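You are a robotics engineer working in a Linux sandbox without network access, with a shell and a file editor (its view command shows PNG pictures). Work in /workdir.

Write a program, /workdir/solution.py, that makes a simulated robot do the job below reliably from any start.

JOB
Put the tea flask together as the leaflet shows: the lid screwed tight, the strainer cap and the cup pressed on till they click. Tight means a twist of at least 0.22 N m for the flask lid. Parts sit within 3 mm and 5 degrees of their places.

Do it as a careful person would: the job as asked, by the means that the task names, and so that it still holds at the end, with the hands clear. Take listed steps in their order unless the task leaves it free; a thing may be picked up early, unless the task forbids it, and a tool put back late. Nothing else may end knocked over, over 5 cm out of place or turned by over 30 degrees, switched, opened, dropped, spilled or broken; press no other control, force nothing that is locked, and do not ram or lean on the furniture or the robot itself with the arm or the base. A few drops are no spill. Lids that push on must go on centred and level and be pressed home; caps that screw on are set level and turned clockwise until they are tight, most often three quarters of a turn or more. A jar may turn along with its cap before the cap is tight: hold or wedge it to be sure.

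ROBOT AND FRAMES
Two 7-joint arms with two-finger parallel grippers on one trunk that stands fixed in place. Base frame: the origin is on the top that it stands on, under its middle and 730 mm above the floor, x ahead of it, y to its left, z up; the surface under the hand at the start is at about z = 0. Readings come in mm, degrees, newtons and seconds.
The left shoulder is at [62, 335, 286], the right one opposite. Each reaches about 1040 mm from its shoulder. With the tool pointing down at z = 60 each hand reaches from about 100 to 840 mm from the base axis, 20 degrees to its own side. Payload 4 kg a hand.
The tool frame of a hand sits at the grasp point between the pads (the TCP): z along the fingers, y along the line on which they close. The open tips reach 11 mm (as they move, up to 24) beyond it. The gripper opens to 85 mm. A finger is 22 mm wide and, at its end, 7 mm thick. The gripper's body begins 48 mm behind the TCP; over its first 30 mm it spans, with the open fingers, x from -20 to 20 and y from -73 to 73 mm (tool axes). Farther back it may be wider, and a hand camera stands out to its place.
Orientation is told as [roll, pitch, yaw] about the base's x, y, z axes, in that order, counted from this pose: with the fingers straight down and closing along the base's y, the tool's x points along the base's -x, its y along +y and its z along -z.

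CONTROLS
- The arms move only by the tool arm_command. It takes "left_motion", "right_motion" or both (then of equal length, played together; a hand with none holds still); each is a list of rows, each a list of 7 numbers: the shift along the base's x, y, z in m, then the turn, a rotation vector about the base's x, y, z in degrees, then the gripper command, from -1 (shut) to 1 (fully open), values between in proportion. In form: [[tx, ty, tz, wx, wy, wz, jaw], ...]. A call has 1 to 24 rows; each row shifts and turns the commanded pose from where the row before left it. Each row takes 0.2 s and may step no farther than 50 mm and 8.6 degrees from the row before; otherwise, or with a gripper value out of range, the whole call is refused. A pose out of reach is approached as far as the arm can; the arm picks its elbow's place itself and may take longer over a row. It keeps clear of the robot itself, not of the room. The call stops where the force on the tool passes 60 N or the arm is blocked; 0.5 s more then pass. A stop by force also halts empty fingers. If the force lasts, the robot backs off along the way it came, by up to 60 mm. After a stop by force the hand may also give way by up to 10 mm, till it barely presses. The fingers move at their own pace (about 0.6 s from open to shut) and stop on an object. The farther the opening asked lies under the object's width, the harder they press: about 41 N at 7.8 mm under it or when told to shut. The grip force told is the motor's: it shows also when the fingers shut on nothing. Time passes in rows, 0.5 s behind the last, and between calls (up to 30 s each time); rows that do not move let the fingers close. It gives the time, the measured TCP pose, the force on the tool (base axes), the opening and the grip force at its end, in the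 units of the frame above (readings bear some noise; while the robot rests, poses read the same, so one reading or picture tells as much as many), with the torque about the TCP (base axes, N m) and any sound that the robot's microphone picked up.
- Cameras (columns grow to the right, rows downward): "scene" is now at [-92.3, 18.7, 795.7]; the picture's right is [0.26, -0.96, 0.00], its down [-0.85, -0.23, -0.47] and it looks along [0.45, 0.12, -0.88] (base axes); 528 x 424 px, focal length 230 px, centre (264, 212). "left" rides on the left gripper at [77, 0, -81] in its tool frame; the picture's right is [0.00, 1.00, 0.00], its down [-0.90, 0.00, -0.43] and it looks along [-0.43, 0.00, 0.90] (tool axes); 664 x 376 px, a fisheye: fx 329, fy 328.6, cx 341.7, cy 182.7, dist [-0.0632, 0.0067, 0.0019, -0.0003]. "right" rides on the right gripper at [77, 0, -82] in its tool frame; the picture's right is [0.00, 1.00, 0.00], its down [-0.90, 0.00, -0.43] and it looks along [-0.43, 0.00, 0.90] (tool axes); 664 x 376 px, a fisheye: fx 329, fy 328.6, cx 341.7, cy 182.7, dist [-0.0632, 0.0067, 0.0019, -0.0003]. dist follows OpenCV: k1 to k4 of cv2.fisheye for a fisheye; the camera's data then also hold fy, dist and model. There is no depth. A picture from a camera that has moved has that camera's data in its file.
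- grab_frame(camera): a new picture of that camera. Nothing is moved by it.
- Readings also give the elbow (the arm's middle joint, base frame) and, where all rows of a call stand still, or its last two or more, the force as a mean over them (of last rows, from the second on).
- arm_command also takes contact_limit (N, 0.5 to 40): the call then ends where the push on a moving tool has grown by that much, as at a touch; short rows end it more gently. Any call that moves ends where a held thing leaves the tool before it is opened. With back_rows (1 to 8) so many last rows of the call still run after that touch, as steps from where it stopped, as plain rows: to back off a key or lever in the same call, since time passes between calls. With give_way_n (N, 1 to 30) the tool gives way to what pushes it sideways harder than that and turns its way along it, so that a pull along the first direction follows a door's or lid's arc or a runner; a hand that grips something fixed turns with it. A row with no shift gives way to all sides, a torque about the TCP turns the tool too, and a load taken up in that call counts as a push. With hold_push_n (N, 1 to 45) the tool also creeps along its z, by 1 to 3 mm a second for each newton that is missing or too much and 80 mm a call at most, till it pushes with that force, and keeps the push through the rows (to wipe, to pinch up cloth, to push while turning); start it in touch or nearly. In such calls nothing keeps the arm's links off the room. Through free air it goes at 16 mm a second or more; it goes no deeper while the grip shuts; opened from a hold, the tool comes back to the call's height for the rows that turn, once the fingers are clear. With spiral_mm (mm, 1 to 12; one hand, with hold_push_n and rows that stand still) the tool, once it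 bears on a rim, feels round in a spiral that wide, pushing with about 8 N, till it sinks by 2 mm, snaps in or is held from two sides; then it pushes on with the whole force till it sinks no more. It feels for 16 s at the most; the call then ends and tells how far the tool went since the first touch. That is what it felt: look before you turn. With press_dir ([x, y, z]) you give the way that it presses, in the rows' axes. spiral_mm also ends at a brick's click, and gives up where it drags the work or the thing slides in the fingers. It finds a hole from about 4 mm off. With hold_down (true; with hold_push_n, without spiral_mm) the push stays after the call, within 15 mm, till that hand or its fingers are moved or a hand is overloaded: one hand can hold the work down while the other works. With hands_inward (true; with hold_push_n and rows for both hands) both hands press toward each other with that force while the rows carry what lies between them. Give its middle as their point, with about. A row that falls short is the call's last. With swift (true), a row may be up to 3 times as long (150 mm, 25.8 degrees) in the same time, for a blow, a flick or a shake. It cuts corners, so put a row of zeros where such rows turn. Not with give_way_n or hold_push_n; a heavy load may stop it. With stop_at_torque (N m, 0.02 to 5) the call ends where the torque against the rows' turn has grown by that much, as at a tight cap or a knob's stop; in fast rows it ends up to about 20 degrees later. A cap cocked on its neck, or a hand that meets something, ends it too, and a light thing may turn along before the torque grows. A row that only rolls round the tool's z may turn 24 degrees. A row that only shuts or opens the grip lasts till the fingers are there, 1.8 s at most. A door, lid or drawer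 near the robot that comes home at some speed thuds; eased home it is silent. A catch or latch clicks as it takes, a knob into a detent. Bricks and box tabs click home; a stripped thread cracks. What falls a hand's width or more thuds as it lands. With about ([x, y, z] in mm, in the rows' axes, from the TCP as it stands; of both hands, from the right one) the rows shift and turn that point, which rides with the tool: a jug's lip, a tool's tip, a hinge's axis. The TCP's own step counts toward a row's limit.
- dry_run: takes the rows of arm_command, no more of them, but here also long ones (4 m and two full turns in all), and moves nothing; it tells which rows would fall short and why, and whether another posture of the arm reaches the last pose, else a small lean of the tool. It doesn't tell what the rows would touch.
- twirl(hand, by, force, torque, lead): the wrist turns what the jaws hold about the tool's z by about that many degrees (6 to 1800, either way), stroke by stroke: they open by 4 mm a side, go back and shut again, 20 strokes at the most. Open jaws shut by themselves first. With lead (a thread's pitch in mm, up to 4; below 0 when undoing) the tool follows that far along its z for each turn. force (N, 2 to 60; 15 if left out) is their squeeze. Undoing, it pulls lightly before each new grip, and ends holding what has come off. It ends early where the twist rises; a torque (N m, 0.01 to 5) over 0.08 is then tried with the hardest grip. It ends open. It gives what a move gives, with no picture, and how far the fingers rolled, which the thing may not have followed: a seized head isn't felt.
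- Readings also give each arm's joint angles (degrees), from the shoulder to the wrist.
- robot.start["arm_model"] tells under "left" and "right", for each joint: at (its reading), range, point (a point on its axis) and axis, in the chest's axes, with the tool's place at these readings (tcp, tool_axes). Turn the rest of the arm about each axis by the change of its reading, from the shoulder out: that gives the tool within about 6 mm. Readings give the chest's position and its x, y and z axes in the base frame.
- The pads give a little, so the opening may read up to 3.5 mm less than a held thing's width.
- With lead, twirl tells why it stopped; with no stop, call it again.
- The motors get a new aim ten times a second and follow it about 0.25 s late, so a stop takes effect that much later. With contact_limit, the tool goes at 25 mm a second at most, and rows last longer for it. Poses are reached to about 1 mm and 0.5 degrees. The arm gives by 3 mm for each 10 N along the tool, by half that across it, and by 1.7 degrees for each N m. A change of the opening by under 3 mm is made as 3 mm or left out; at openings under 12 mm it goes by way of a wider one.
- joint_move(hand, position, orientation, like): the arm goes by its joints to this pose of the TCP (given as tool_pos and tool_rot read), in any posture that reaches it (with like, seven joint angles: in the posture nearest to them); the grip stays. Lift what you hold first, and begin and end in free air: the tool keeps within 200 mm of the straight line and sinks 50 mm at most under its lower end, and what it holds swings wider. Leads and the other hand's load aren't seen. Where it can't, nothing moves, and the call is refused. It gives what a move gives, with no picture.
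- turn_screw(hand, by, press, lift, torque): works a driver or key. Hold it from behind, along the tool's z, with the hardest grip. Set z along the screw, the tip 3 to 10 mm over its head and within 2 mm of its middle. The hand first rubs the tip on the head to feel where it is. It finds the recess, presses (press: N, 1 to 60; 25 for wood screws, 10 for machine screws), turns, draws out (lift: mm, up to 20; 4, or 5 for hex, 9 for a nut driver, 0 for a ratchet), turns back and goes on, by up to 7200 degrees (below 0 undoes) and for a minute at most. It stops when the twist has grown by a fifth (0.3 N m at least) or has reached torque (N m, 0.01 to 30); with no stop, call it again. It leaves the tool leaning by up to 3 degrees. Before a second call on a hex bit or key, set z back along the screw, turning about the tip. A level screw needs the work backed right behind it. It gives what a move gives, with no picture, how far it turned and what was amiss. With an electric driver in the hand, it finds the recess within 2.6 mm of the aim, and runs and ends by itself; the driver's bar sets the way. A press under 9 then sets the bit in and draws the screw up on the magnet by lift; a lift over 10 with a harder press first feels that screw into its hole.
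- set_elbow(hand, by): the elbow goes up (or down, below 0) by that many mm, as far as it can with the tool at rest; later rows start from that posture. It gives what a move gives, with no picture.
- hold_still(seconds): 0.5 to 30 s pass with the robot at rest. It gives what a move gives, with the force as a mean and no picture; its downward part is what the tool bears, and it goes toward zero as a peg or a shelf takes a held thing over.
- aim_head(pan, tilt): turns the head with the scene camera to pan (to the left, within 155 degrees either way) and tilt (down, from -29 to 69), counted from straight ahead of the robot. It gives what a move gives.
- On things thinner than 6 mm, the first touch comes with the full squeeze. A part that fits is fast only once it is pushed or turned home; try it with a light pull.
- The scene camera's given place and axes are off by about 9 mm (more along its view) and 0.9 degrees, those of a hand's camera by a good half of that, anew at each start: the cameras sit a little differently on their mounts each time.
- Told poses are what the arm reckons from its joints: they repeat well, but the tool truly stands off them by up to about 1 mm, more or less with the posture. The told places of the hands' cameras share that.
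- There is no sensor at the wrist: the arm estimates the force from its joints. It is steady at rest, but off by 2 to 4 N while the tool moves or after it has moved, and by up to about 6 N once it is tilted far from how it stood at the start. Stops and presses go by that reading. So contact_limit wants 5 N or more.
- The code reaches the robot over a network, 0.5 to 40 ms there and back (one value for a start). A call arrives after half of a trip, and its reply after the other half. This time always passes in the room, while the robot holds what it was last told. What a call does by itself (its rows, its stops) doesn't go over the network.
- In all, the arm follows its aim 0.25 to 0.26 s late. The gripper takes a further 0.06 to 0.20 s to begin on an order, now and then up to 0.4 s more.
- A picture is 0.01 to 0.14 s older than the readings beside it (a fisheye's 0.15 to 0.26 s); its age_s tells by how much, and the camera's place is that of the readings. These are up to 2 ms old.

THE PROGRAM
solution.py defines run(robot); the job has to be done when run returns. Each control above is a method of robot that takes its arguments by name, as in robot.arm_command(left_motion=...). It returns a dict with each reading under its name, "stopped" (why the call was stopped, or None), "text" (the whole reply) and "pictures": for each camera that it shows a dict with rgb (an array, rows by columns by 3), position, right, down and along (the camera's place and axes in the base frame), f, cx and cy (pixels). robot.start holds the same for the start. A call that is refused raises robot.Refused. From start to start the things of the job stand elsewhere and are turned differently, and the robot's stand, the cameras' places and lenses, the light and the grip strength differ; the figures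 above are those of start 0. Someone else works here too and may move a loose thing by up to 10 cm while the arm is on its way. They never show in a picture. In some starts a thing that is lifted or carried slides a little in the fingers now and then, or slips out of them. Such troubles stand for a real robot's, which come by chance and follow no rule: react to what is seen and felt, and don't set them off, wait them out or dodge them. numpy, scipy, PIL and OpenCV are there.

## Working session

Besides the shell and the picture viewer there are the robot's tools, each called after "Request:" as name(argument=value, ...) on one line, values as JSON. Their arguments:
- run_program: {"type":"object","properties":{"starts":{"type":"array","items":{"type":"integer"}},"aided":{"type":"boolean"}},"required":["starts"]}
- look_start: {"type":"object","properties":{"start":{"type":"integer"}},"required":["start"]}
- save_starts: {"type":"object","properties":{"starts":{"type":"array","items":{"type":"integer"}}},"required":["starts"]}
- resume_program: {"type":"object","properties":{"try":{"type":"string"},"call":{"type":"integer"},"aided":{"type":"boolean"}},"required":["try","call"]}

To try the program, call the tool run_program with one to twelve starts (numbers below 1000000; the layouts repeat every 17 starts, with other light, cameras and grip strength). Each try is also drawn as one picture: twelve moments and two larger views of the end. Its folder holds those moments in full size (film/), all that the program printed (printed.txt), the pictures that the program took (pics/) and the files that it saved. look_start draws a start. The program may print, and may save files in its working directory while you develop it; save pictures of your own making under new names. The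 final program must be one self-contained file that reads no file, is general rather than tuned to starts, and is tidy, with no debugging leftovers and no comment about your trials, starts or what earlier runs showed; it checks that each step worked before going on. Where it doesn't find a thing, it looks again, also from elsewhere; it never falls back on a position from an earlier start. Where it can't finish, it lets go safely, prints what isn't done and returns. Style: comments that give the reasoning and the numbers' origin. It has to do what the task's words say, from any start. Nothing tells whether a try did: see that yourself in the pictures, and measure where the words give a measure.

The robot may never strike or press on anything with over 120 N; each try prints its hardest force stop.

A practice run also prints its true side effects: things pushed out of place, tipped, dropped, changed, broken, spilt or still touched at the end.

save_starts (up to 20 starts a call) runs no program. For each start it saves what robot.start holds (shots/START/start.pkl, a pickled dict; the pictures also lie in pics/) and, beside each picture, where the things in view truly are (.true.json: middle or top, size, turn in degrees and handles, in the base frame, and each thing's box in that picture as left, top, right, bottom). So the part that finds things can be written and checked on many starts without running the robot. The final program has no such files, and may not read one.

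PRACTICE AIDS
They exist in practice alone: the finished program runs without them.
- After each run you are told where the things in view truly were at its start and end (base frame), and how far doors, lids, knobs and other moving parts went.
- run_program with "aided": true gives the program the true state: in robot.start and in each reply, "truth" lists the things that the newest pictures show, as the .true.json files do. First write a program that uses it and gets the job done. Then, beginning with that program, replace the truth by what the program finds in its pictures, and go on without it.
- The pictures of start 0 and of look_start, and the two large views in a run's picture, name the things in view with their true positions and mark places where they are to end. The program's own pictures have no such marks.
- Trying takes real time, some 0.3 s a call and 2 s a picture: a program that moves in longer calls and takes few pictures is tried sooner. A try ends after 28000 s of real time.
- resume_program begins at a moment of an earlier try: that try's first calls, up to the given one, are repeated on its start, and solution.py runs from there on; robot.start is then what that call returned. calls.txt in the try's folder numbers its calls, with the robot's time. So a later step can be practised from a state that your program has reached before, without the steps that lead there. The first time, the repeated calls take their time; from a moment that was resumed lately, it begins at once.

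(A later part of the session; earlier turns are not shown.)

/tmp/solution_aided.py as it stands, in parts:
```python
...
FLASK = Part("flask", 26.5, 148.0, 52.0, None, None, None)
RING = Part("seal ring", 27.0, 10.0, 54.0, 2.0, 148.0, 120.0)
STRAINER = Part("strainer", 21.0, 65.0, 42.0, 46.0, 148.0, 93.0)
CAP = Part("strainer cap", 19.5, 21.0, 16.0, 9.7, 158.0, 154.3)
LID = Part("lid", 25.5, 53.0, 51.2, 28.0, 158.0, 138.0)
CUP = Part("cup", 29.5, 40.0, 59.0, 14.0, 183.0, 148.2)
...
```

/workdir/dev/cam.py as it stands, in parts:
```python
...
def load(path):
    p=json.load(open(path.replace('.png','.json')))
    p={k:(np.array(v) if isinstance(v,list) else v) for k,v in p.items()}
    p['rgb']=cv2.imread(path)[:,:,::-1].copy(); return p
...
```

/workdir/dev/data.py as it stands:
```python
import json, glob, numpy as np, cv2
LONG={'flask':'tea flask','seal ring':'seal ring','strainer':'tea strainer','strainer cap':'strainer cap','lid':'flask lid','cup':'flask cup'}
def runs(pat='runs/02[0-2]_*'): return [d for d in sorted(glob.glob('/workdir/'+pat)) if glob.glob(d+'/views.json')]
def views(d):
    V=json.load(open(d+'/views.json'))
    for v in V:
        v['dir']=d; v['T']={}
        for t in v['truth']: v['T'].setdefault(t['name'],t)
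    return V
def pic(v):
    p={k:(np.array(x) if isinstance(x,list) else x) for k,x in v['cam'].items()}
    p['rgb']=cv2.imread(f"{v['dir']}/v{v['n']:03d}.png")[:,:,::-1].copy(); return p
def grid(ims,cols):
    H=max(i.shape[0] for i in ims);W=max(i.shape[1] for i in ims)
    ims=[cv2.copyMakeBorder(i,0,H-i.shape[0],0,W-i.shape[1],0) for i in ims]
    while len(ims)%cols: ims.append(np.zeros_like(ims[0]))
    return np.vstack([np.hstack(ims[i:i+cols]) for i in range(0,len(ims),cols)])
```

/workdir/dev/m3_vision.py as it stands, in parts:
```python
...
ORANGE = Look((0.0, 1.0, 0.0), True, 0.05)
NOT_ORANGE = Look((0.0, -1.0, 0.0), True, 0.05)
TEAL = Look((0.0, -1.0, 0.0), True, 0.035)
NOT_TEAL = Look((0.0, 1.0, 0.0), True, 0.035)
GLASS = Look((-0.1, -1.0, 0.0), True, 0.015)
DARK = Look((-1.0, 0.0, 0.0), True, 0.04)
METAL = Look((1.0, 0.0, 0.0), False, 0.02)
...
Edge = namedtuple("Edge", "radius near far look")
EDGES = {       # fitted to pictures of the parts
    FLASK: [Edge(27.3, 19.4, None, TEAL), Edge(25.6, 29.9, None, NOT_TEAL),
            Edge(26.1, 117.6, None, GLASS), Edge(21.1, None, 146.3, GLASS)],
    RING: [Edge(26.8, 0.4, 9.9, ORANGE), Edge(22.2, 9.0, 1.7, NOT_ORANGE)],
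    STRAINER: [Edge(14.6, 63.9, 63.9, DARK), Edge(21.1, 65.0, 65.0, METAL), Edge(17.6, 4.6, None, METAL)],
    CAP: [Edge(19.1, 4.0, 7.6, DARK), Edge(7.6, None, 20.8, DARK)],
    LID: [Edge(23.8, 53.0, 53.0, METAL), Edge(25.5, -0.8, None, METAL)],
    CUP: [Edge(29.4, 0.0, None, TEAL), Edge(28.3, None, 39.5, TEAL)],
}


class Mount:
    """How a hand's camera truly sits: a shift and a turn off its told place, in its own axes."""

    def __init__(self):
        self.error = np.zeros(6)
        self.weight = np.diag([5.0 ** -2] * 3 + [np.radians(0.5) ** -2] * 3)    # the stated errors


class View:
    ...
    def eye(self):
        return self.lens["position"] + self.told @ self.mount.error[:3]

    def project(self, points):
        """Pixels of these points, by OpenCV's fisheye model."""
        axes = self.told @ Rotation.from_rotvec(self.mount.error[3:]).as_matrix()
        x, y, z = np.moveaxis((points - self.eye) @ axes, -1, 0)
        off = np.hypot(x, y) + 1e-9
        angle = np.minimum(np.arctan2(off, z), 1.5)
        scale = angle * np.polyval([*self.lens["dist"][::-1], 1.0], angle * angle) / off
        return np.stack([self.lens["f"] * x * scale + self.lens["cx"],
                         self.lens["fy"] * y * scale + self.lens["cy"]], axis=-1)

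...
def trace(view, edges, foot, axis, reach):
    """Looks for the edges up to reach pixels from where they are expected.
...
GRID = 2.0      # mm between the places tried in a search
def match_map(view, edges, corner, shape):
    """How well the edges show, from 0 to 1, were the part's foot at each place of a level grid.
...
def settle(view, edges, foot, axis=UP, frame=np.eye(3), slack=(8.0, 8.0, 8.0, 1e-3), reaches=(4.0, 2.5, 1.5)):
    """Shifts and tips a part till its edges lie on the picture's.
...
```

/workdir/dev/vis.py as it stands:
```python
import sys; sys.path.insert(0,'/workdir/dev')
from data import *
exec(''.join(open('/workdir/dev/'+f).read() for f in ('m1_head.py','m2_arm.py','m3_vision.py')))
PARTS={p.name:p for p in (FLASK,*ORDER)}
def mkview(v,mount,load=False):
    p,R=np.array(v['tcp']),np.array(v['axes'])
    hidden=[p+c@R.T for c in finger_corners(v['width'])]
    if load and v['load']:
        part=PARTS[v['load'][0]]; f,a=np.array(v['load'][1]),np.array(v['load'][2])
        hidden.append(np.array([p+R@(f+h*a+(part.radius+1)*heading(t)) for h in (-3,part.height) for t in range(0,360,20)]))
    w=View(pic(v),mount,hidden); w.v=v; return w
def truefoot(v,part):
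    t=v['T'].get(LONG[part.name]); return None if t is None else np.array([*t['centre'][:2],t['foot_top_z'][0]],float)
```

View /tmp/m.png

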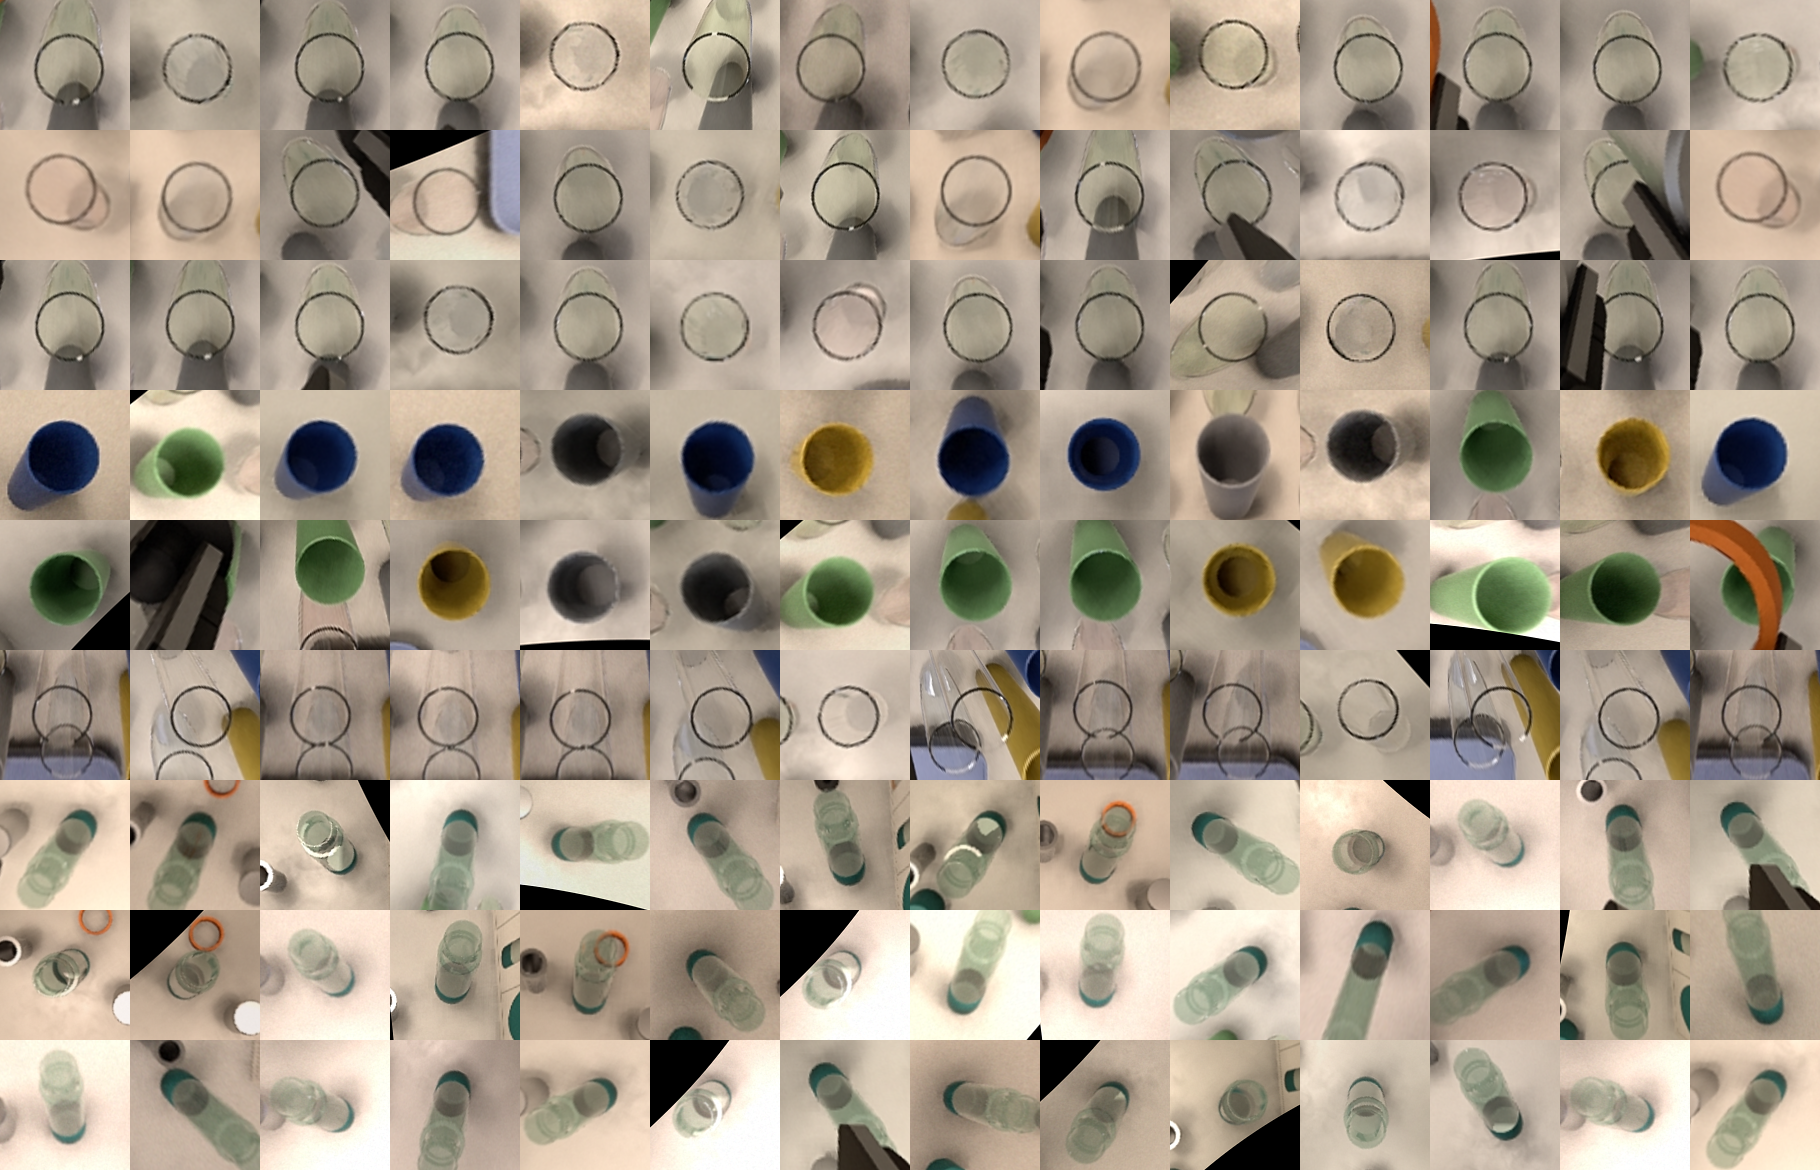

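```bash
cd /workdir && python3 - <<'E'
s=open('dev/m3_vision.py').read()
a=s.index("EDGES = {"); b=s.index("class Mount")
s=s[:a]+'''EDGES = {       # fitted to pictures of the parts
    FLASK: [Edge(27.3, 19.6, None, TEAL), Edge(25.6, 29.9, None, NOT_TEAL),
            Edge(26.1, 117.6, None, GLASS), Edge(21.1, None, 146.3, GLASS)],
    RING: [Edge(26.8, 0.4, 9.9, ORANGE), Edge(22.2, 8.9, 1.7, NOT_ORANGE)],
    STRAINER: [Edge(14.6, 63.9, 63.9, DARK), Edge(21.1, 65.0, 65.0, METAL), Edge(17.6, 4.7, None, METAL)],
    CAP: [Edge(19.1, 3.9, 7.7, DARK), Edge(8.0, None, 20.2, DARK)],
    LID: [Edge(23.8, 53.0, 53.0, METAL), Edge(25.5, -0.9, None, METAL)],
    CUP: [Edge(28.5, 0.0, 39.0, TEAL)],
}


'''+s[b:]
s=s.replace('''        self.weight = np.diag([5.0 ** -2] * 3 + [np.radians(0.5) ** -2] * 3)    # the stated errors
''','''        self.spread = np.diag([4.5, 4.5, 7.0, *np.radians([0.5] * 3)]) ** 2     # the stated errors

    def doubt(self):
        """How far off a thing may appear, half a metre away and 40 degrees off the camera's axis."""
        slopes = np.hstack([np.eye(3), np.cross([320.0, 0.0, 380.0], np.eye(3)).T])
        across = np.array([[0.76, 0.0, -0.64], [0.0, 1.0, 0.0]]) @ slopes
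        return np.sqrt(np.trace(across @ self.spread @ across.T))
''')
s+='''

def join(sightings, foot, firmness):
    """The one place that explains a hand's fits from several poses, if its camera is let shift.

    Firmness is what is known of the place beforehand. Returns the place, the mount's change and
    new spread, and each fit's squared miss in units of its own scatter.
    """
    normal, pull, rows = np.zeros((9, 9)), np.zeros(9), []
    normal[:3, :3], normal[3:, 3:] = firmness, np.linalg.inv(sightings[0][0].mount.spread)
    for view, fit in sightings:
        ray = fit.centre - view.eye
        slopes = np.hstack([np.eye(3), -view.told, np.cross(ray, view.told.T).T])
        # The arm's own error varies from pose to pose, and blur blunts what size tells of distance.
        weight = np.linalg.inv(np.linalg.inv(fit.weight) + np.outer(ray, ray) * 0.008 ** 2
                               + np.eye(3) * (0.2 ** 2 + ray @ ray * 0.0012 ** 2))
        normal += slopes.T @ weight @ slopes
        pull += slopes.T @ weight @ (fit.foot - foot)
        rows.append((slopes, weight, fit.foot - foot))
    spread = np.linalg.inv(normal)
    change = spread @ pull
    misses = [(seen - slopes @ change) @ weight @ (seen - slopes @ change) for slopes, weight, seen in rows]
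    strain = change[3:] @ np.linalg.solve(sightings[0][0].mount.spread, change[3:])
    return foot + change[:3], change[3:], spread[3:, 3:], np.array(misses) + strain / (len(rows) + 2)


Sighting = namedtuple("Sighting", "foot views proof change spread")
LEVEL = np.diag([1e-6, 1e-6, 10.0])       # of a place only the height is known, to 0.3 mm


def measure(edges, views, guess, firmness=LEVEL):
    """Where a part stands, near guess, by those of one hand's views that agree on it."""
    reach = int((5.0 + 2.0 * views[0].mount.doubt()) / GRID)
    corner = guess - GRID * np.array([reach, reach, 0])
    sightings, chances = [], 0.0
    for view in views:
        match, seen = match_map(view, edges, corner, (2 * reach + 1, 2 * reach + 1))
        if seen[reach, reach] > 0.5:
            chances += view.nearness(*guess[:2])
            fit = settle(view, edges, corner + GRID * np.array([*np.unravel_index(match.argmax(), match.shape), 0]))
            if fit.share > 0.25:
                sightings.append((view, fit))
    while sightings:
        foot, change, spread, misses = join(sightings, guess, firmness)
        if misses.max() < 14.0:
            proof = sum(fit.share * view.nearness(*guess[:2]) for view, fit in sightings) / (chances + 0.5)
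            return Sighting(foot, [view for view, _ in sightings], proof, change, spread)
        del sightings[np.argmax(misses)]
    return Sighting(guess, [], 0.0, None, None)


def search(edges, views, low, high):
    """Likely places of a part between two corners of a level field, the likeliest first."""
    shape = tuple(((high - low)[:2] / GRID).astype(int))
    xs, ys = (low[i] + GRID * np.arange(shape[i]) for i in (0, 1))
    total, chances = np.zeros(shape), np.zeros(shape)
    for view in views:
        i, j = np.flatnonzero(np.abs(xs - view.eye[0]) < 560.0), np.flatnonzero(np.abs(ys - view.eye[1]) < 560.0)
        if len(i) and len(j):
            match, seen = match_map(view, edges, np.array([xs[i[0]], ys[j[0]], low[2]]), (len(i), len(j)))
            size = 2 * max(1, round(view.mount.doubt() / GRID)) + 1
            match = cv2.dilate(match, cv2.getStructuringElement(cv2.MORPH_ELLIPSE, (size, size)))
            nearness = view.nearness(xs[i, None], ys[None, j])
            total[np.ix_(i, j)] += nearness * match
            chances[np.ix_(i, j)] += nearness * seen
    votes = cv2.GaussianBlur(total / (chances + 0.7), (0, 0), 1.0)
    i, j = np.nonzero((votes == ndimage.maximum_filter(votes, 15)) & (votes > 0.08))
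    return [(np.array([xs[i[k]], ys[j[k]], low[2]]), votes[i[k], j[k]]) for k in np.argsort(-votes[i, j])]
'''
s=s.replace('''    def project(self, points):''','''    def nearness(self, x, y):
        """How much this view counts for a place: far out, things are small and flattened."""
        return 1.0 / (1.0 + (np.hypot(x - self.eye[0], y - self.eye[1]) / 400.0) ** 4)

    def project(self, points):''')
open('dev/m3_vision.py','w').write(s)
E
cat > /tmp/s.py <<'E'
exec(open('/workdir/dev/vis.py').read())
import time, pickle; M=pickle.load(open('/workdir/dev/mounts.pkl','rb'))
lo,hi=np.array([-200.,-1000,0]),np.array([1000.,1000,0]); NV=int(sys.argv[1])
for d in runs():
  V=views(d)
  if len(V)<60 or d.endswith('020_start4'): continue
  t=time.time(); ms={s:Mount() for s in('left','right')}; ws=[mkview(v,ms[v['side']]) for v in V[:NV]]; taken=[]; print(d[-11:])
  for part in (CUP,RING,CAP,STRAINER,LID,FLASK):
    res=[]
    for g,vote in [c for c in search(EDGES[part],ws,lo,hi) if all(np.linalg.norm(c[0]-q)>45 for q in taken)][:4]:
        ss=[measure(EDGES[part],[w for w in ws if w.mount is m],g) for m in ms.values()]
        b=max(ss,key=lambda s:s.proof)
        near=min((t for v in V[:NV] for t in v['truth']),key=lambda t:np.linalg.norm(t['centre'][:2]-b.foot[:2])); dd=np.linalg.norm(near['centre'][:2]-b.foot[:2])
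        res.append((b.proof+vote,b,ss,f"{vote:.2f},{b.proof:.2f}/{len(b.views)} {('*%.1f'%dd if near['name']==LONG[part.name] else near['name'][:3]+near['name'][-4:]) if dd<50 else g[:2].astype(int)}"))
    res.sort(key=lambda r:-r[0]); _,b,ss,_=res[0]; taken.append(b.foot)
    for s,m in zip(ss,ms.values()):
        if len(s.views)>1: m.error+=s.change; m.spread=s.spread
    print('  ',part.name[-5:],' | '.join(r[3] for r in res[:3]),'  doubt',[round(float(m.doubt()),1) for m in ms.values()])
E
time python3 /tmp/s.py 8
```

```text
/020_start0
   cup 0.73,0.73/3 *2.1 | 0.43,0.24/2 [448 -30] | 0.32,0.32/2 tealask   doubt [7.4, 7.9]
    ring 0.39,0.66/2 *1.7 | 0.09,0.07/1 flaflet | 0.11,0.00/0 tealask   doubt [7.1, 7.4]
   r cap 0.61,0.74/4 *1.7 | 0.31,0.46/2 teainer | 0.35,0.29/2 gue cup   doubt [6.7, 6.8]
   ainer 0.54,0.61/2 *3.3 | 0.44,0.32/3 gue cup | 0.34,0.33/2 gue cup   doubt [6.0, 5.9]
   lid 0.63,0.80/4 *0.4 | 0.52,0.51/3 dimlass | 0.51,0.42/2 dimlass   doubt [5.3, 5.2]
   flask 0.36,0.47/2 *3.3 | 0.09,0.06/1 [424  -8] | 0.11,0.00/0 [450  68]   doubt [4.9, 4.7]
021_start11
   cup 0.71,0.69/2 *4.5 | 0.31,0.36/4 tealask | 0.37,0.26/3 [438 -16]   doubt [8.1, 8.5]
    ring 0.36,0.76/4 *0.4 | 0.11,0.00/0 tealask | 0.09,0.00/0 [434 -22]   doubt [6.1, 7.3]
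   r cap 0.62,0.74/4 *2.2 | 0.35,0.30/2 teainer | 0.28,0.17/1 gue cup   doubt [5.8, 5.5]
   ainer 0.68,0.75/2 *4.1 | 0.31,0.44/2 fla lid | 0.43,0.14/1 gue cup   doubt [5.4, 5.3]
   lid 0.58,0.71/2 *6.9 | 0.44,0.40/2 dimlass | 0.43,0.29/2 tealask   doubt [5.2, 5.1]
   flask 0.42,0.59/4 *4.1 | 0.14,0.06/1 [418 -36] | 0.10,0.00/0 [474 302]   doubt [4.4, 4.3]
/021_start4
   cup 0.76,0.74/3 *6.8 | 0.40,0.25/2 [608 132] | 0.28,0.32/4 tealask   doubt [7.1, 7.4]
    ring 0.40,0.74/4 *2.4 | 0.08,0.06/1 [486 164] | 0.08,0.00/0 tealask   doubt [6.0, 6.9]
   r cap 0.58,0.73/4 *1.8 | 0.20,0.29/3 gue cup | 0.28,0.15/2 teainer   doubt [5.7, 6.3]
   ainer 0.58,0.68/3 *3.0 | 0.32,0.45/3 gue cup | 0.34,0.41/3 gue cup   doubt [4.6, 5.4]
   lid 0.63,0.61/2 *6.8 | 0.38,0.50/3 tealask | 0.37,0.32/2 gue cup   doubt [4.3, 5.2]
   flask 0.33,0.46/3 *3.5 | 0.17,0.10/1 [562  96] | 0.14,0.09/1 [484 114]   doubt [3.9, 4.0]
/021_start9
   cup 0.72,0.80/4 *2.9 | 0.31,0.28/2 tealask | 0.22,0.27/2 [474 626]   doubt [6.0, 9.5]
    ring 0.29,0.74/3 *1.9 | 0.10,0.06/1 tealask | 0.08,0.00/0 [472 730]   doubt [5.6, 9.5]
   r cap 0.57,0.71/3 *1.3 | 0.38,0.26/2 gue cup | 0.37,0.23/1 teainer   doubt [5.1, 9.5]
   ainer 0.61,0.76/4 *3.2 | 0.32,0.43/3 dimlass | 0.29,0.38/3 gue cup   doubt [4.5, 9.5]
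   lid 0.52,0.54/3 dimlass | 0.66,0.37/3 gue cup | 0.52,0.49/2 *1.6   doubt [4.5, 5.8]
   flask 0.29,0.38/2 *3.0 | 0.10,0.08/1 [ 80 608] | 0.09,0.00/0 [396 836]   doubt [4.3, 5.8]
022_start18
   cup 0.72,0.69/3 *5.3 | 0.46,0.40/4 [504 130] | 0.31,0.37/3 tealask   doubt [8.1, 6.3]
    ring 0.28,0.53/2 *8.9 | 0.10,0.12/2 [388 176] | 0.12,0.07/1 tealask   doubt [6.8, 5.3]
   r cap 0.57,0.68/3 *1.9 | 0.30,0.44/3 teainer | 0.23,0.15/1 [388 352]   doubt [6.6, 4.8]
   ainer 0.59,0.59/3 *6.7 | 0.32,0.29/2 fla lid | 0.25,0.32/2 [742 130]   doubt [5.9, 4.4]
   lid 0.66,0.79/4 *2.7 | 0.30,0.45/2 dimlass | 0.31,0.41/2 [856 -48]   doubt [5.0, 4.3]
   flask 0.29,0.35/2 *5.4 | 0.21,0.06/1 [472 104] | 0.14,0.07/1 fla cup   doubt [4.5, 4.1]
022_start20
   cup 0.72,0.72/3 *2.2 | 0.41,0.30/3 [632 136] | 0.22,0.30/2 tealask   doubt [6.4, 7.6]
    ring 0.39,0.71/3 *1.8 | 0.09,0.00/0 [612 122]   doubt [5.9, 6.2]
   r cap 0.64,0.73/3 *1.1 | 0.31,0.24/2 teainer | 0.20,0.27/3 tallass   doubt [5.4, 5.9]
   ainer 0.65,0.70/3 *1.2 | 0.36,0.35/3 gue cup | 0.31,0.37/3 gue cup   doubt [5.3, 5.1]
   lid 0.69,0.77/4 *3.8 | 0.39,0.55/3 dimlass | 0.43,0.47/4 tealask   doubt [3.9, 4.8]
   flask 0.34,0.50/4 *1.8 | 0.13,0.10/1 [510 124] | 0.18,0.00/0 [590 104]   doubt [3.6, 3.9]
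022_start27
   cup 0.75,0.78/4 *5.1 | 0.22,0.26/2 tealask | 0.13,0.11/1 [ 200 -318]   doubt [6.6, 9.5]
    ring 0.37,0.73/3 *2.4   doubt [6.2, 9.5]
   r cap 0.61,0.40/2 *5.1 | 0.41,0.37/2 gue cup | 0.25,0.39/2 gue cup   doubt [6.1, 9.5]
   ainer 0.54,0.43/2 *4.5 | 0.34,0.54/4 dimlass | 0.42,0.23/2 gue cup   doubt [5.8, 9.5]
   lid 0.64,0.67/4 dimlass | 0.61,0.52/3 *3.3 | 0.52,0.48/3 tallass   doubt [5.8, 5.6]
   flask 0.27,0.39/2 *4.3 | 0.09,0.09/1 [348 486] | 0.11,0.00/0 fla cup   doubt [5.5, 5.0]
022_start29
   cup 0.68,0.66/3 *2.1 | 0.41,0.16/2 [584 126] | 0.41,0.15/2 [568 120]   doubt [8.7, 6.6]
    ring 0.30,0.61/3 *1.3 | 0.11,0.06/1 flaflet | 0.09,0.00/0 tealask   doubt [7.8, 5.7]
   r cap 0.54,0.75/4 *1.9 | 0.22,0.35/2 teainer | 0.22,0.24/1 [ 144 -218]   doubt [5.8, 5.4]
   ainer 0.65,0.53/2 *3.9 | 0.31,0.32/2 gue cup | 0.33,0.29/1 gue cup   doubt [5.2, 5.1]
   lid 0.56,0.77/3 *1.7 | 0.43,0.42/2 tealask | 0.35,0.49/3 dimlass   doubt [4.0, 4.7]
   flask 0.18,0.35/3 *1.6 | 0.11,0.09/1 [ 362 -216] | 0.12,0.08/1 [464 138]   doubt [3.1, 4.3]
022_start30
   cup 0.59,0.66/2 *9.0 | 0.23,0.30/2 tealask | 0.31,0.16/2 [482  46]   doubt [7.8, 8.2]
    ring 0.40,0.66/2 *4.4 | 0.08,0.08/1 tealask   doubt [6.5, 7.5]
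   r cap 0.67,0.65/2 *3.3 | 0.33,0.36/2 teainer | 0.23,0.17/1 teainer   doubt [6.0, 6.3]
   ainer 0.60,0.65/2 *6.1 | 0.28,0.45/3 fla lid | 0.30,0.29/2 [ 252 -332]   doubt [5.7, 6.0]
   lid 0.62,0.75/3 *3.7 | 0.37,0.55/3 dimlass | 0.47,0.19/1 tealask   doubt [5.2, 4.5]
   flask 0.33,0.48/2 *3.1 | 0.12,0.14/1 [160 136] | 0.09,0.06/1 [438  62]   doubt [5.2, 4.4]
022_start33
   cup 0.70,0.78/3 *4.3 | 0.29,0.34/3 tealask | 0.18,0.21/2 [454 422]   doubt [7.9, 7.8]
    ring 0.34,0.77/4 *0.9 | 0.10,0.06/1 tealask   doubt [6.6, 7.8]
   r cap 0.59,0.74/4 *3.7 | 0.25,0.41/3 teainer | 0.44,0.19/1 gue cup   doubt [6.2, 7.0]
   ainer 0.57,0.55/2 *2.5 | 0.33,0.54/4 dimlass | 0.46,0.37/2 gue cup   doubt [5.6, 4.6]
   lid 0.61,0.57/2 *2.7 | 0.59,0.45/3 dimlass | 0.57,0.28/2 gue cup   doubt [5.5, 4.4]
   flask 0.37,0.48/3 *1.4 | 0.18,0.08/1 [146 508] | 0.11,0.00/0 [430 350]   doubt [5.2, 4.4]
real	1m23.610s
user	1m19.561s
sys	0m7.065s
```

```bash
cd /workdir/dev && wc -l *.py && cat m1_head.py && cat m2_arm.py
```

```text
   83 aided_eyes.py
  202 aided_job.py
   70 base.py
   24 cam.py
   17 data.py
   77 geo.py
   55 m1_head.py
  223 m2_arm.py
  294 m3_vision.py
  106 m4_room.py
  264 m5_job.py
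   18 mont.py
   16 t1.py
   13 vis.py
 1462 total
"""Puts the tea flask together in the leaflet's order: ring, strainer, cap, lid, cup.

Every part is a body of revolution of known size, so it is found, measured and checked by
laying its circles over the hand cameras' pictures. One hand fetches a part and lowers it on
to the flask by feel; to tighten the lid the other hand holds the flask from the side.
Lengths are in mm, angles in degrees and forces in N, all in the base frame.
"""
from collections import namedtuple
from itertools import product

import cv2
import numpy as np
from scipy import ndimage
from scipy.optimize import least_squares
from scipy.spatial import cKDTree
from scipy.spatial.transform import Rotation

UP = np.array([0.0, 0.0, 1.0])


class Trouble(Exception):
    """A step did not work; the text says what was seen or felt."""


class Slipped(Trouble):
    """A part has left the fingers."""


def wrap(angle):
    return (angle + 180.0) % 360.0 - 180.0


def heading(angle):
    """The level unit vector at that angle from the base's x."""
    return np.array([np.cos(np.radians(angle)), np.sin(np.radians(angle)), 0.0])


# ------------------------------------------------------------------------------------------
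# The parts
# ------------------------------------------------------------------------------------------
# Sizes are the parts' own, measured on them; heights count from a part's foot.
#   radius, height: its outline
#   width:  what the jaws close on (the strainer's flange, the cap's knob, else the wall)
#   tips:   how high the fingertips end: 2 over the table, 1 over the flange's underside,
#           1.5 over the cap's disc, and on lid and cup low enough to lay 25 of pad on them
#   entry:  the height of its foot where it first meets the flask if it is off centre
#   seat:   the height of its foot where it rests once centred, before any press or turn
Part = namedtuple("Part", "name radius height width tips entry seat")
FLASK = Part("flask", 26.5, 148.0, 52.0, None, None, None)
RING = Part("seal ring", 27.0, 10.0, 54.0, 2.0, 148.0, 120.0)
STRAINER = Part("strainer", 21.0, 65.0, 42.0, 46.0, 148.0, 93.0)
CAP = Part("strainer cap", 19.5, 21.0, 16.0, 9.7, 158.0, 154.3)
LID = Part("lid", 25.5, 53.0, 51.2, 28.0, 158.0, 138.0)
CUP = Part("cup", 29.5, 40.0, 59.0, 14.0, 183.0, 148.2)
ORDER = (RING, STRAINER, CAP, LID, CUP)


# ------------------------------------------------------------------------------------------
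# The arms
# ------------------------------------------------------------------------------------------
# A pose is [x, y, z, yaw, pitch]: the TCP, the turn about the vertical and the lean about the
# closing line, which so stays level. Yaw is counted on past 360 as the wrist winds up.
UPPER_ARM, FOREARM, HAND_LENGTH = 420.8, 314.4, 309.5    # from robot.start["arm_model"]
# The joints' ranges, less up to 15 degrees for the elbow's place, which the robot picks itself.
JOINT_LOW = np.array([-165.0, -115.0, -160.0, 14.0, -160.0, -110.0, -160.0])
JOINT_HIGH = np.array([165.0, 115.0, 160.0, 143.0, 160.0, 110.0, 160.0])
FINGERS_DOWN = np.diag([-1.0, 1.0, -1.0])


def tool_axes(poses):
    """The tool's x, y and z as columns, for one pose or many."""
    return Rotation.from_euler("ZY", poses[..., 3:5], degrees=True).as_matrix() @ FINGERS_DOWN


def tip_reach(opening):
    """How far the tips stand beyond the TCP: they swing on 57 mm links from 11 to 24."""
    return 11.0 + 0.93 * (np.sqrt(57.0 ** 2 - (opening / 2 - 5.2) ** 2) - 43.0)


def hand_balls(opening):
    """The hand as balls [x, y, z, radius] in tool axes, measured with the other hand's camera."""
    half, tip, knuckle = opening / 2, tip_reach(opening), 47.0 + 0.15 * opening
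    finger = [(5, half + 6, tip - 7, 7), (5, half + 7, tip - 21, 8), (7, half + 19, tip - 47, 14),
              (6, knuckle, -55, 14), (6, knuckle, -78, 14)]
    balls = [(i * x, j * y, z, r) for x, y, z, r in finger for i in (-1, 1) for j in (-1, 1)]
    balls += [(0, -16, -72, 25), (0, 16, -72, 25), (-44, 0, -102, 28),    # palm, box at the back
              (82, 0, -98, 24), (52, 0, -114, 15), (58, -26, -160, 27), (58, 26, -160, 27)]  # cameras
    balls += [(0, 0, z, 43) for z in range(-115, -320, -40)]              # wrist
    return np.array(balls, float)


def between(start, end, step, turn):
    """Poses from just after start to end, at most step mm and turn degrees apart."""
    change = end - start
    count = max(np.linalg.norm(change[:3]) / step, np.linalg.norm(change[3:]) / turn, 1.0)
    return np.linspace(start, end, int(np.ceil(count)) + 1)[1:]


def backed(poses, by):
    """The same poses drawn back along the tool's axis."""
    moved = np.array(poses, float)
    moved[..., :3] -= by * tool_axes(moved)[..., 2]
    return moved


class Arm:
    """One arm: its readings, its commanded pose, and what it could reach."""

    def __init__(self, link, side):
        self.link, self.side = link, side
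        self.sign = 1.0 if side == "left" else -1.0
        self.shoulder = np.array([60.0, 330.0 * self.sign, 286.0])
        self.opening = self.reading("width")
        self.load = None
        self.adopt_measured_pose()

    def reading(self, name):
        return np.array(self.link.reply[f"{self.side}_{name}"], float)

    def measured(self):
        turn = Rotation.from_euler("xyz", self.reading("tool_rot"), degrees=True).as_matrix()
        return self.reading("tool_pos"), turn @ FINGERS_DOWN

    def adopt_measured_pose(self):
        """After a stop the robot goes on from where the tool is, so this account does too."""
        position, self.axes = self.measured()
        _, pitch, yaw = self.reading("tool_rot")
        wound = self.easy_yaw(position) - self.sign * self.reading("joint angles")[6]
        self.pose = np.array([*position, wound + wrap(yaw - wound), pitch])

    def easy_yaw(self, point):
        """The yaw that leaves the last joint in mid range: the camera on the far side."""
        return 180.0 + np.degrees(np.arctan2(point[1] - self.shoulder[1], point[0] - self.shoulder[0]))

    def posture(self, poses):
        """Elbows, wrists and reachability for these poses, with the elbow at its highest."""
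        def unit(vectors):
            return vectors / (np.linalg.norm(vectors, axis=-1, keepdims=True) + 1e-9)

        axes = tool_axes(poses)
        wrist = poses[:, :3] - HAND_LENGTH * axes[:, :, 2]
        span = np.linalg.norm(wrist - self.shoulder, axis=1, keepdims=True)
        along = (wrist - self.shoulder) / span
        hinge = unit(np.cross(UP, along))
        ahead = (UPPER_ARM ** 2 - FOREARM ** 2 + span ** 2) / (2 * span)
        rise = np.sqrt(np.maximum(UPPER_ARM ** 2 - ahead ** 2, 0.0))
        elbow = self.shoulder + ahead * along + rise * np.cross(along, hinge)
        upper, fore = unit(elbow - self.shoulder), unit(wrist - elbow)
        # The three wrist joints are the z-y-z angles from the forearm to the tool.
        turn = np.stack([np.cross(hinge, fore), hinge, fore], axis=1) @ (axes * [-1, -1, 1])
        bearing = np.arctan2(along[:, 1], along[:, 0])
        joints = np.degrees(np.stack([
            -self.sign * bearing, np.arccos(upper[:, 2]), 0 * bearing,
            np.arccos(np.clip(np.sum(upper * fore, axis=1), -1, 1)),
            self.sign * np.arctan2(turn[:, 1, 2], turn[:, 0, 2]), np.arccos(np.clip(turn[:, 2, 2], -1, 1)),
            self.sign * np.arctan2(turn[:, 2, 1], -turn[:, 2, 0])], axis=1))
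        winding = poses[:, 3] - np.degrees(bearing) - 180.0
        reachable = np.all((joints > JOINT_LOW) & (joints < JOINT_HIGH), axis=1)
        return elbow, wrist, reachable & (np.abs(winding) < 170.0)

    def balls(self, poses, opening):
        """Hand, load and links at these poses: centres (poses x balls x 3) and radii."""
        hand = hand_balls(opening)
        if self.load is not None:
            hand = np.vstack([hand, self.load.balls()])
        centres = poses[:, None, :3] + hand[:, :3] @ tool_axes(poses).transpose(0, 2, 1)
        elbow, wrist, _ = self.posture(poses)
        links = [wrist + share * (elbow - wrist) for share in np.linspace(0.2, 1, 5)]
        links += [elbow + share * (self.shoulder - elbow) for share in (0.2, 0.4, 0.6)]
        return (np.concatenate([centres, np.stack(links, axis=1)], axis=1),
                np.append(hand[:, 3], [50.0] * len(links)))

    def rows(self, poses):
        rows, position, axes = [], self.pose[:3], self.axes
        jaw = float(np.clip(self.opening / 42.5 - 1.0, -1.0, 1.0))
        for pose, turned in zip(poses, tool_axes(poses)):
            turn = Rotation.from_matrix(turned @ axes.T).as_rotvec(degrees=True)
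            rows.append([*((pose[:3] - position) / 1000.0).tolist(), *turn.tolist(), jaw])
            position, axes = pose[:3], turned
        return rows

    def follow(self, poses, **options):
        """Runs through the poses; returns why it stopped early, or None."""
        for first in range(0, len(poses), 24):
            batch = poses[first:first + 24]
            reply = self.link.call("arm_command", **{f"{self.side}_motion": self.rows(batch)}, **options)
            self.pose, self.axes = batch[-1].copy(), tool_axes(batch[-1])
            if reply["stopped"]:
                self.adopt_measured_pose()
                if self.load is not None and "left the tool" in reply["stopped"]:
                    raise Slipped(f"the {self.load.part.name} slipped out of the fingers")
                return reply["stopped"]
        return None

    def move(self, *stations, step=45.0, turn=8.0):
        """Goes through free air along straight legs, and checks that it has arrived."""
        legs = zip((self.pose, *stations), stations)
        stopped = self.follow(np.vstack([between(start, end, step, turn) for start, end in legs]))
        for _ in range(2):
            position, axes = self.measured()
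            miss = np.linalg.norm(position - stations[-1][:3])
            skew = np.degrees(Rotation.from_matrix(axes @ tool_axes(stations[-1]).T).magnitude())
            if miss < 2.5 and skew < 1.5:     # poses are reached to about 1 mm and 0.5 degrees
                return
            self.adopt_measured_pose()
            if "left the tool" not in (stopped or "") and (stopped or miss > 20.0):
                break       # while a thing just let go of still touches, leaving it stops a call too
            stopped = self.follow(between(self.pose, stations[-1], step, turn))
        raise Trouble(f"the {self.side} hand stayed {miss:.0f} mm short of a pose ({stopped})")

    def raise_elbow(self):
        """The elbow drifts outward over many moves, while routes are planned with it on top."""
        elbow = self.posture(self.pose[None])[0][0]
        if np.linalg.norm(elbow - self.reading("elbow")) > 100.0:
            self.link.call("set_elbow", hand=self.side, by=200)

    def shifted(self, by, yaw=0.0):
        return self.pose + np.array([*by, yaw, 0.0])

    def grip(self, opening):
        self.opening = opening
        self.follow(self.pose[None])
        return float(self.reading("width"))

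    def push(self, force, turn=0.0, **options):
        """Pushes along the tool's axis with that force, at rest or while turning."""
        poses = between(self.pose, self.shifted([0, 0, 0], turn), 5.0, 8.0 if abs(turn) > 20.0 else 2.0)
        return self.follow(poses if turn else np.repeat(poses, 5, axis=0), hold_push_n=force, **options)

    def back_off(self, by):
        """After pushing, the commanded pose lies deeper than this account has it, until in free air."""
        self.follow(between(self.pose, backed(self.pose, by), 15.0, 8.0))
        self.adopt_measured_pose()

    def feel(self, end, limit=6.0):
        """Goes slowly towards end and tells whether something was touched on the way."""
        aim = end.copy()
        touched = self.follow(between(self.pose, end, 5.0, 2.0), contact_limit=limit) is not None
        if touched and np.allclose(aim[:2], self.pose[:2], atol=2.0):
            self.pose[[0, 1, 3, 4]], self.axes = aim[[0, 1, 3, 4]], tool_axes(aim)  # still on its line
        return touched


class Link:
    """The robot's controls, keeping the latest readings and all that was heard."""

    def __init__(self, robot):
        self.robot, self.reply, self.sounds = robot, robot.start, []

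    def call(self, control, **arguments):
        try:
            reply = getattr(self.robot, control)(**arguments)
        except self.robot.Refused as refusal:
            raise Trouble(f"{control} was refused: {refusal}") from None
        if "left_tool_pos" in reply:
            self.reply = reply
        self.sounds += [line for line in reply["text"].splitlines() if line.startswith("heard")]
        return reply

    def clicked(self):
        return any("snap" in sound or "click" in sound for sound in self.sounds)


class Load:
    """A part in the jaws: its foot's middle and its axis, in tool axes."""

    def __init__(self, part, foot, axis):
        self.part, self.foot, self.axis = part, foot, axis

    def balls(self):
        heights = np.linspace(0.0, self.part.height, 3)
        return np.array([[*(self.foot + height * self.axis), self.part.radius] for height in heights])

    def upright_pose(self, foot, yaw):
        """The pose that stands the part upright with its foot at that point."""
        pose = np.array([0.0, 0.0, 0.0, yaw, np.degrees(np.arctan2(self.axis[0], -self.axis[2]))])
        pose[:3] = foot - tool_axes(pose) @ self.foot
        return pose
```

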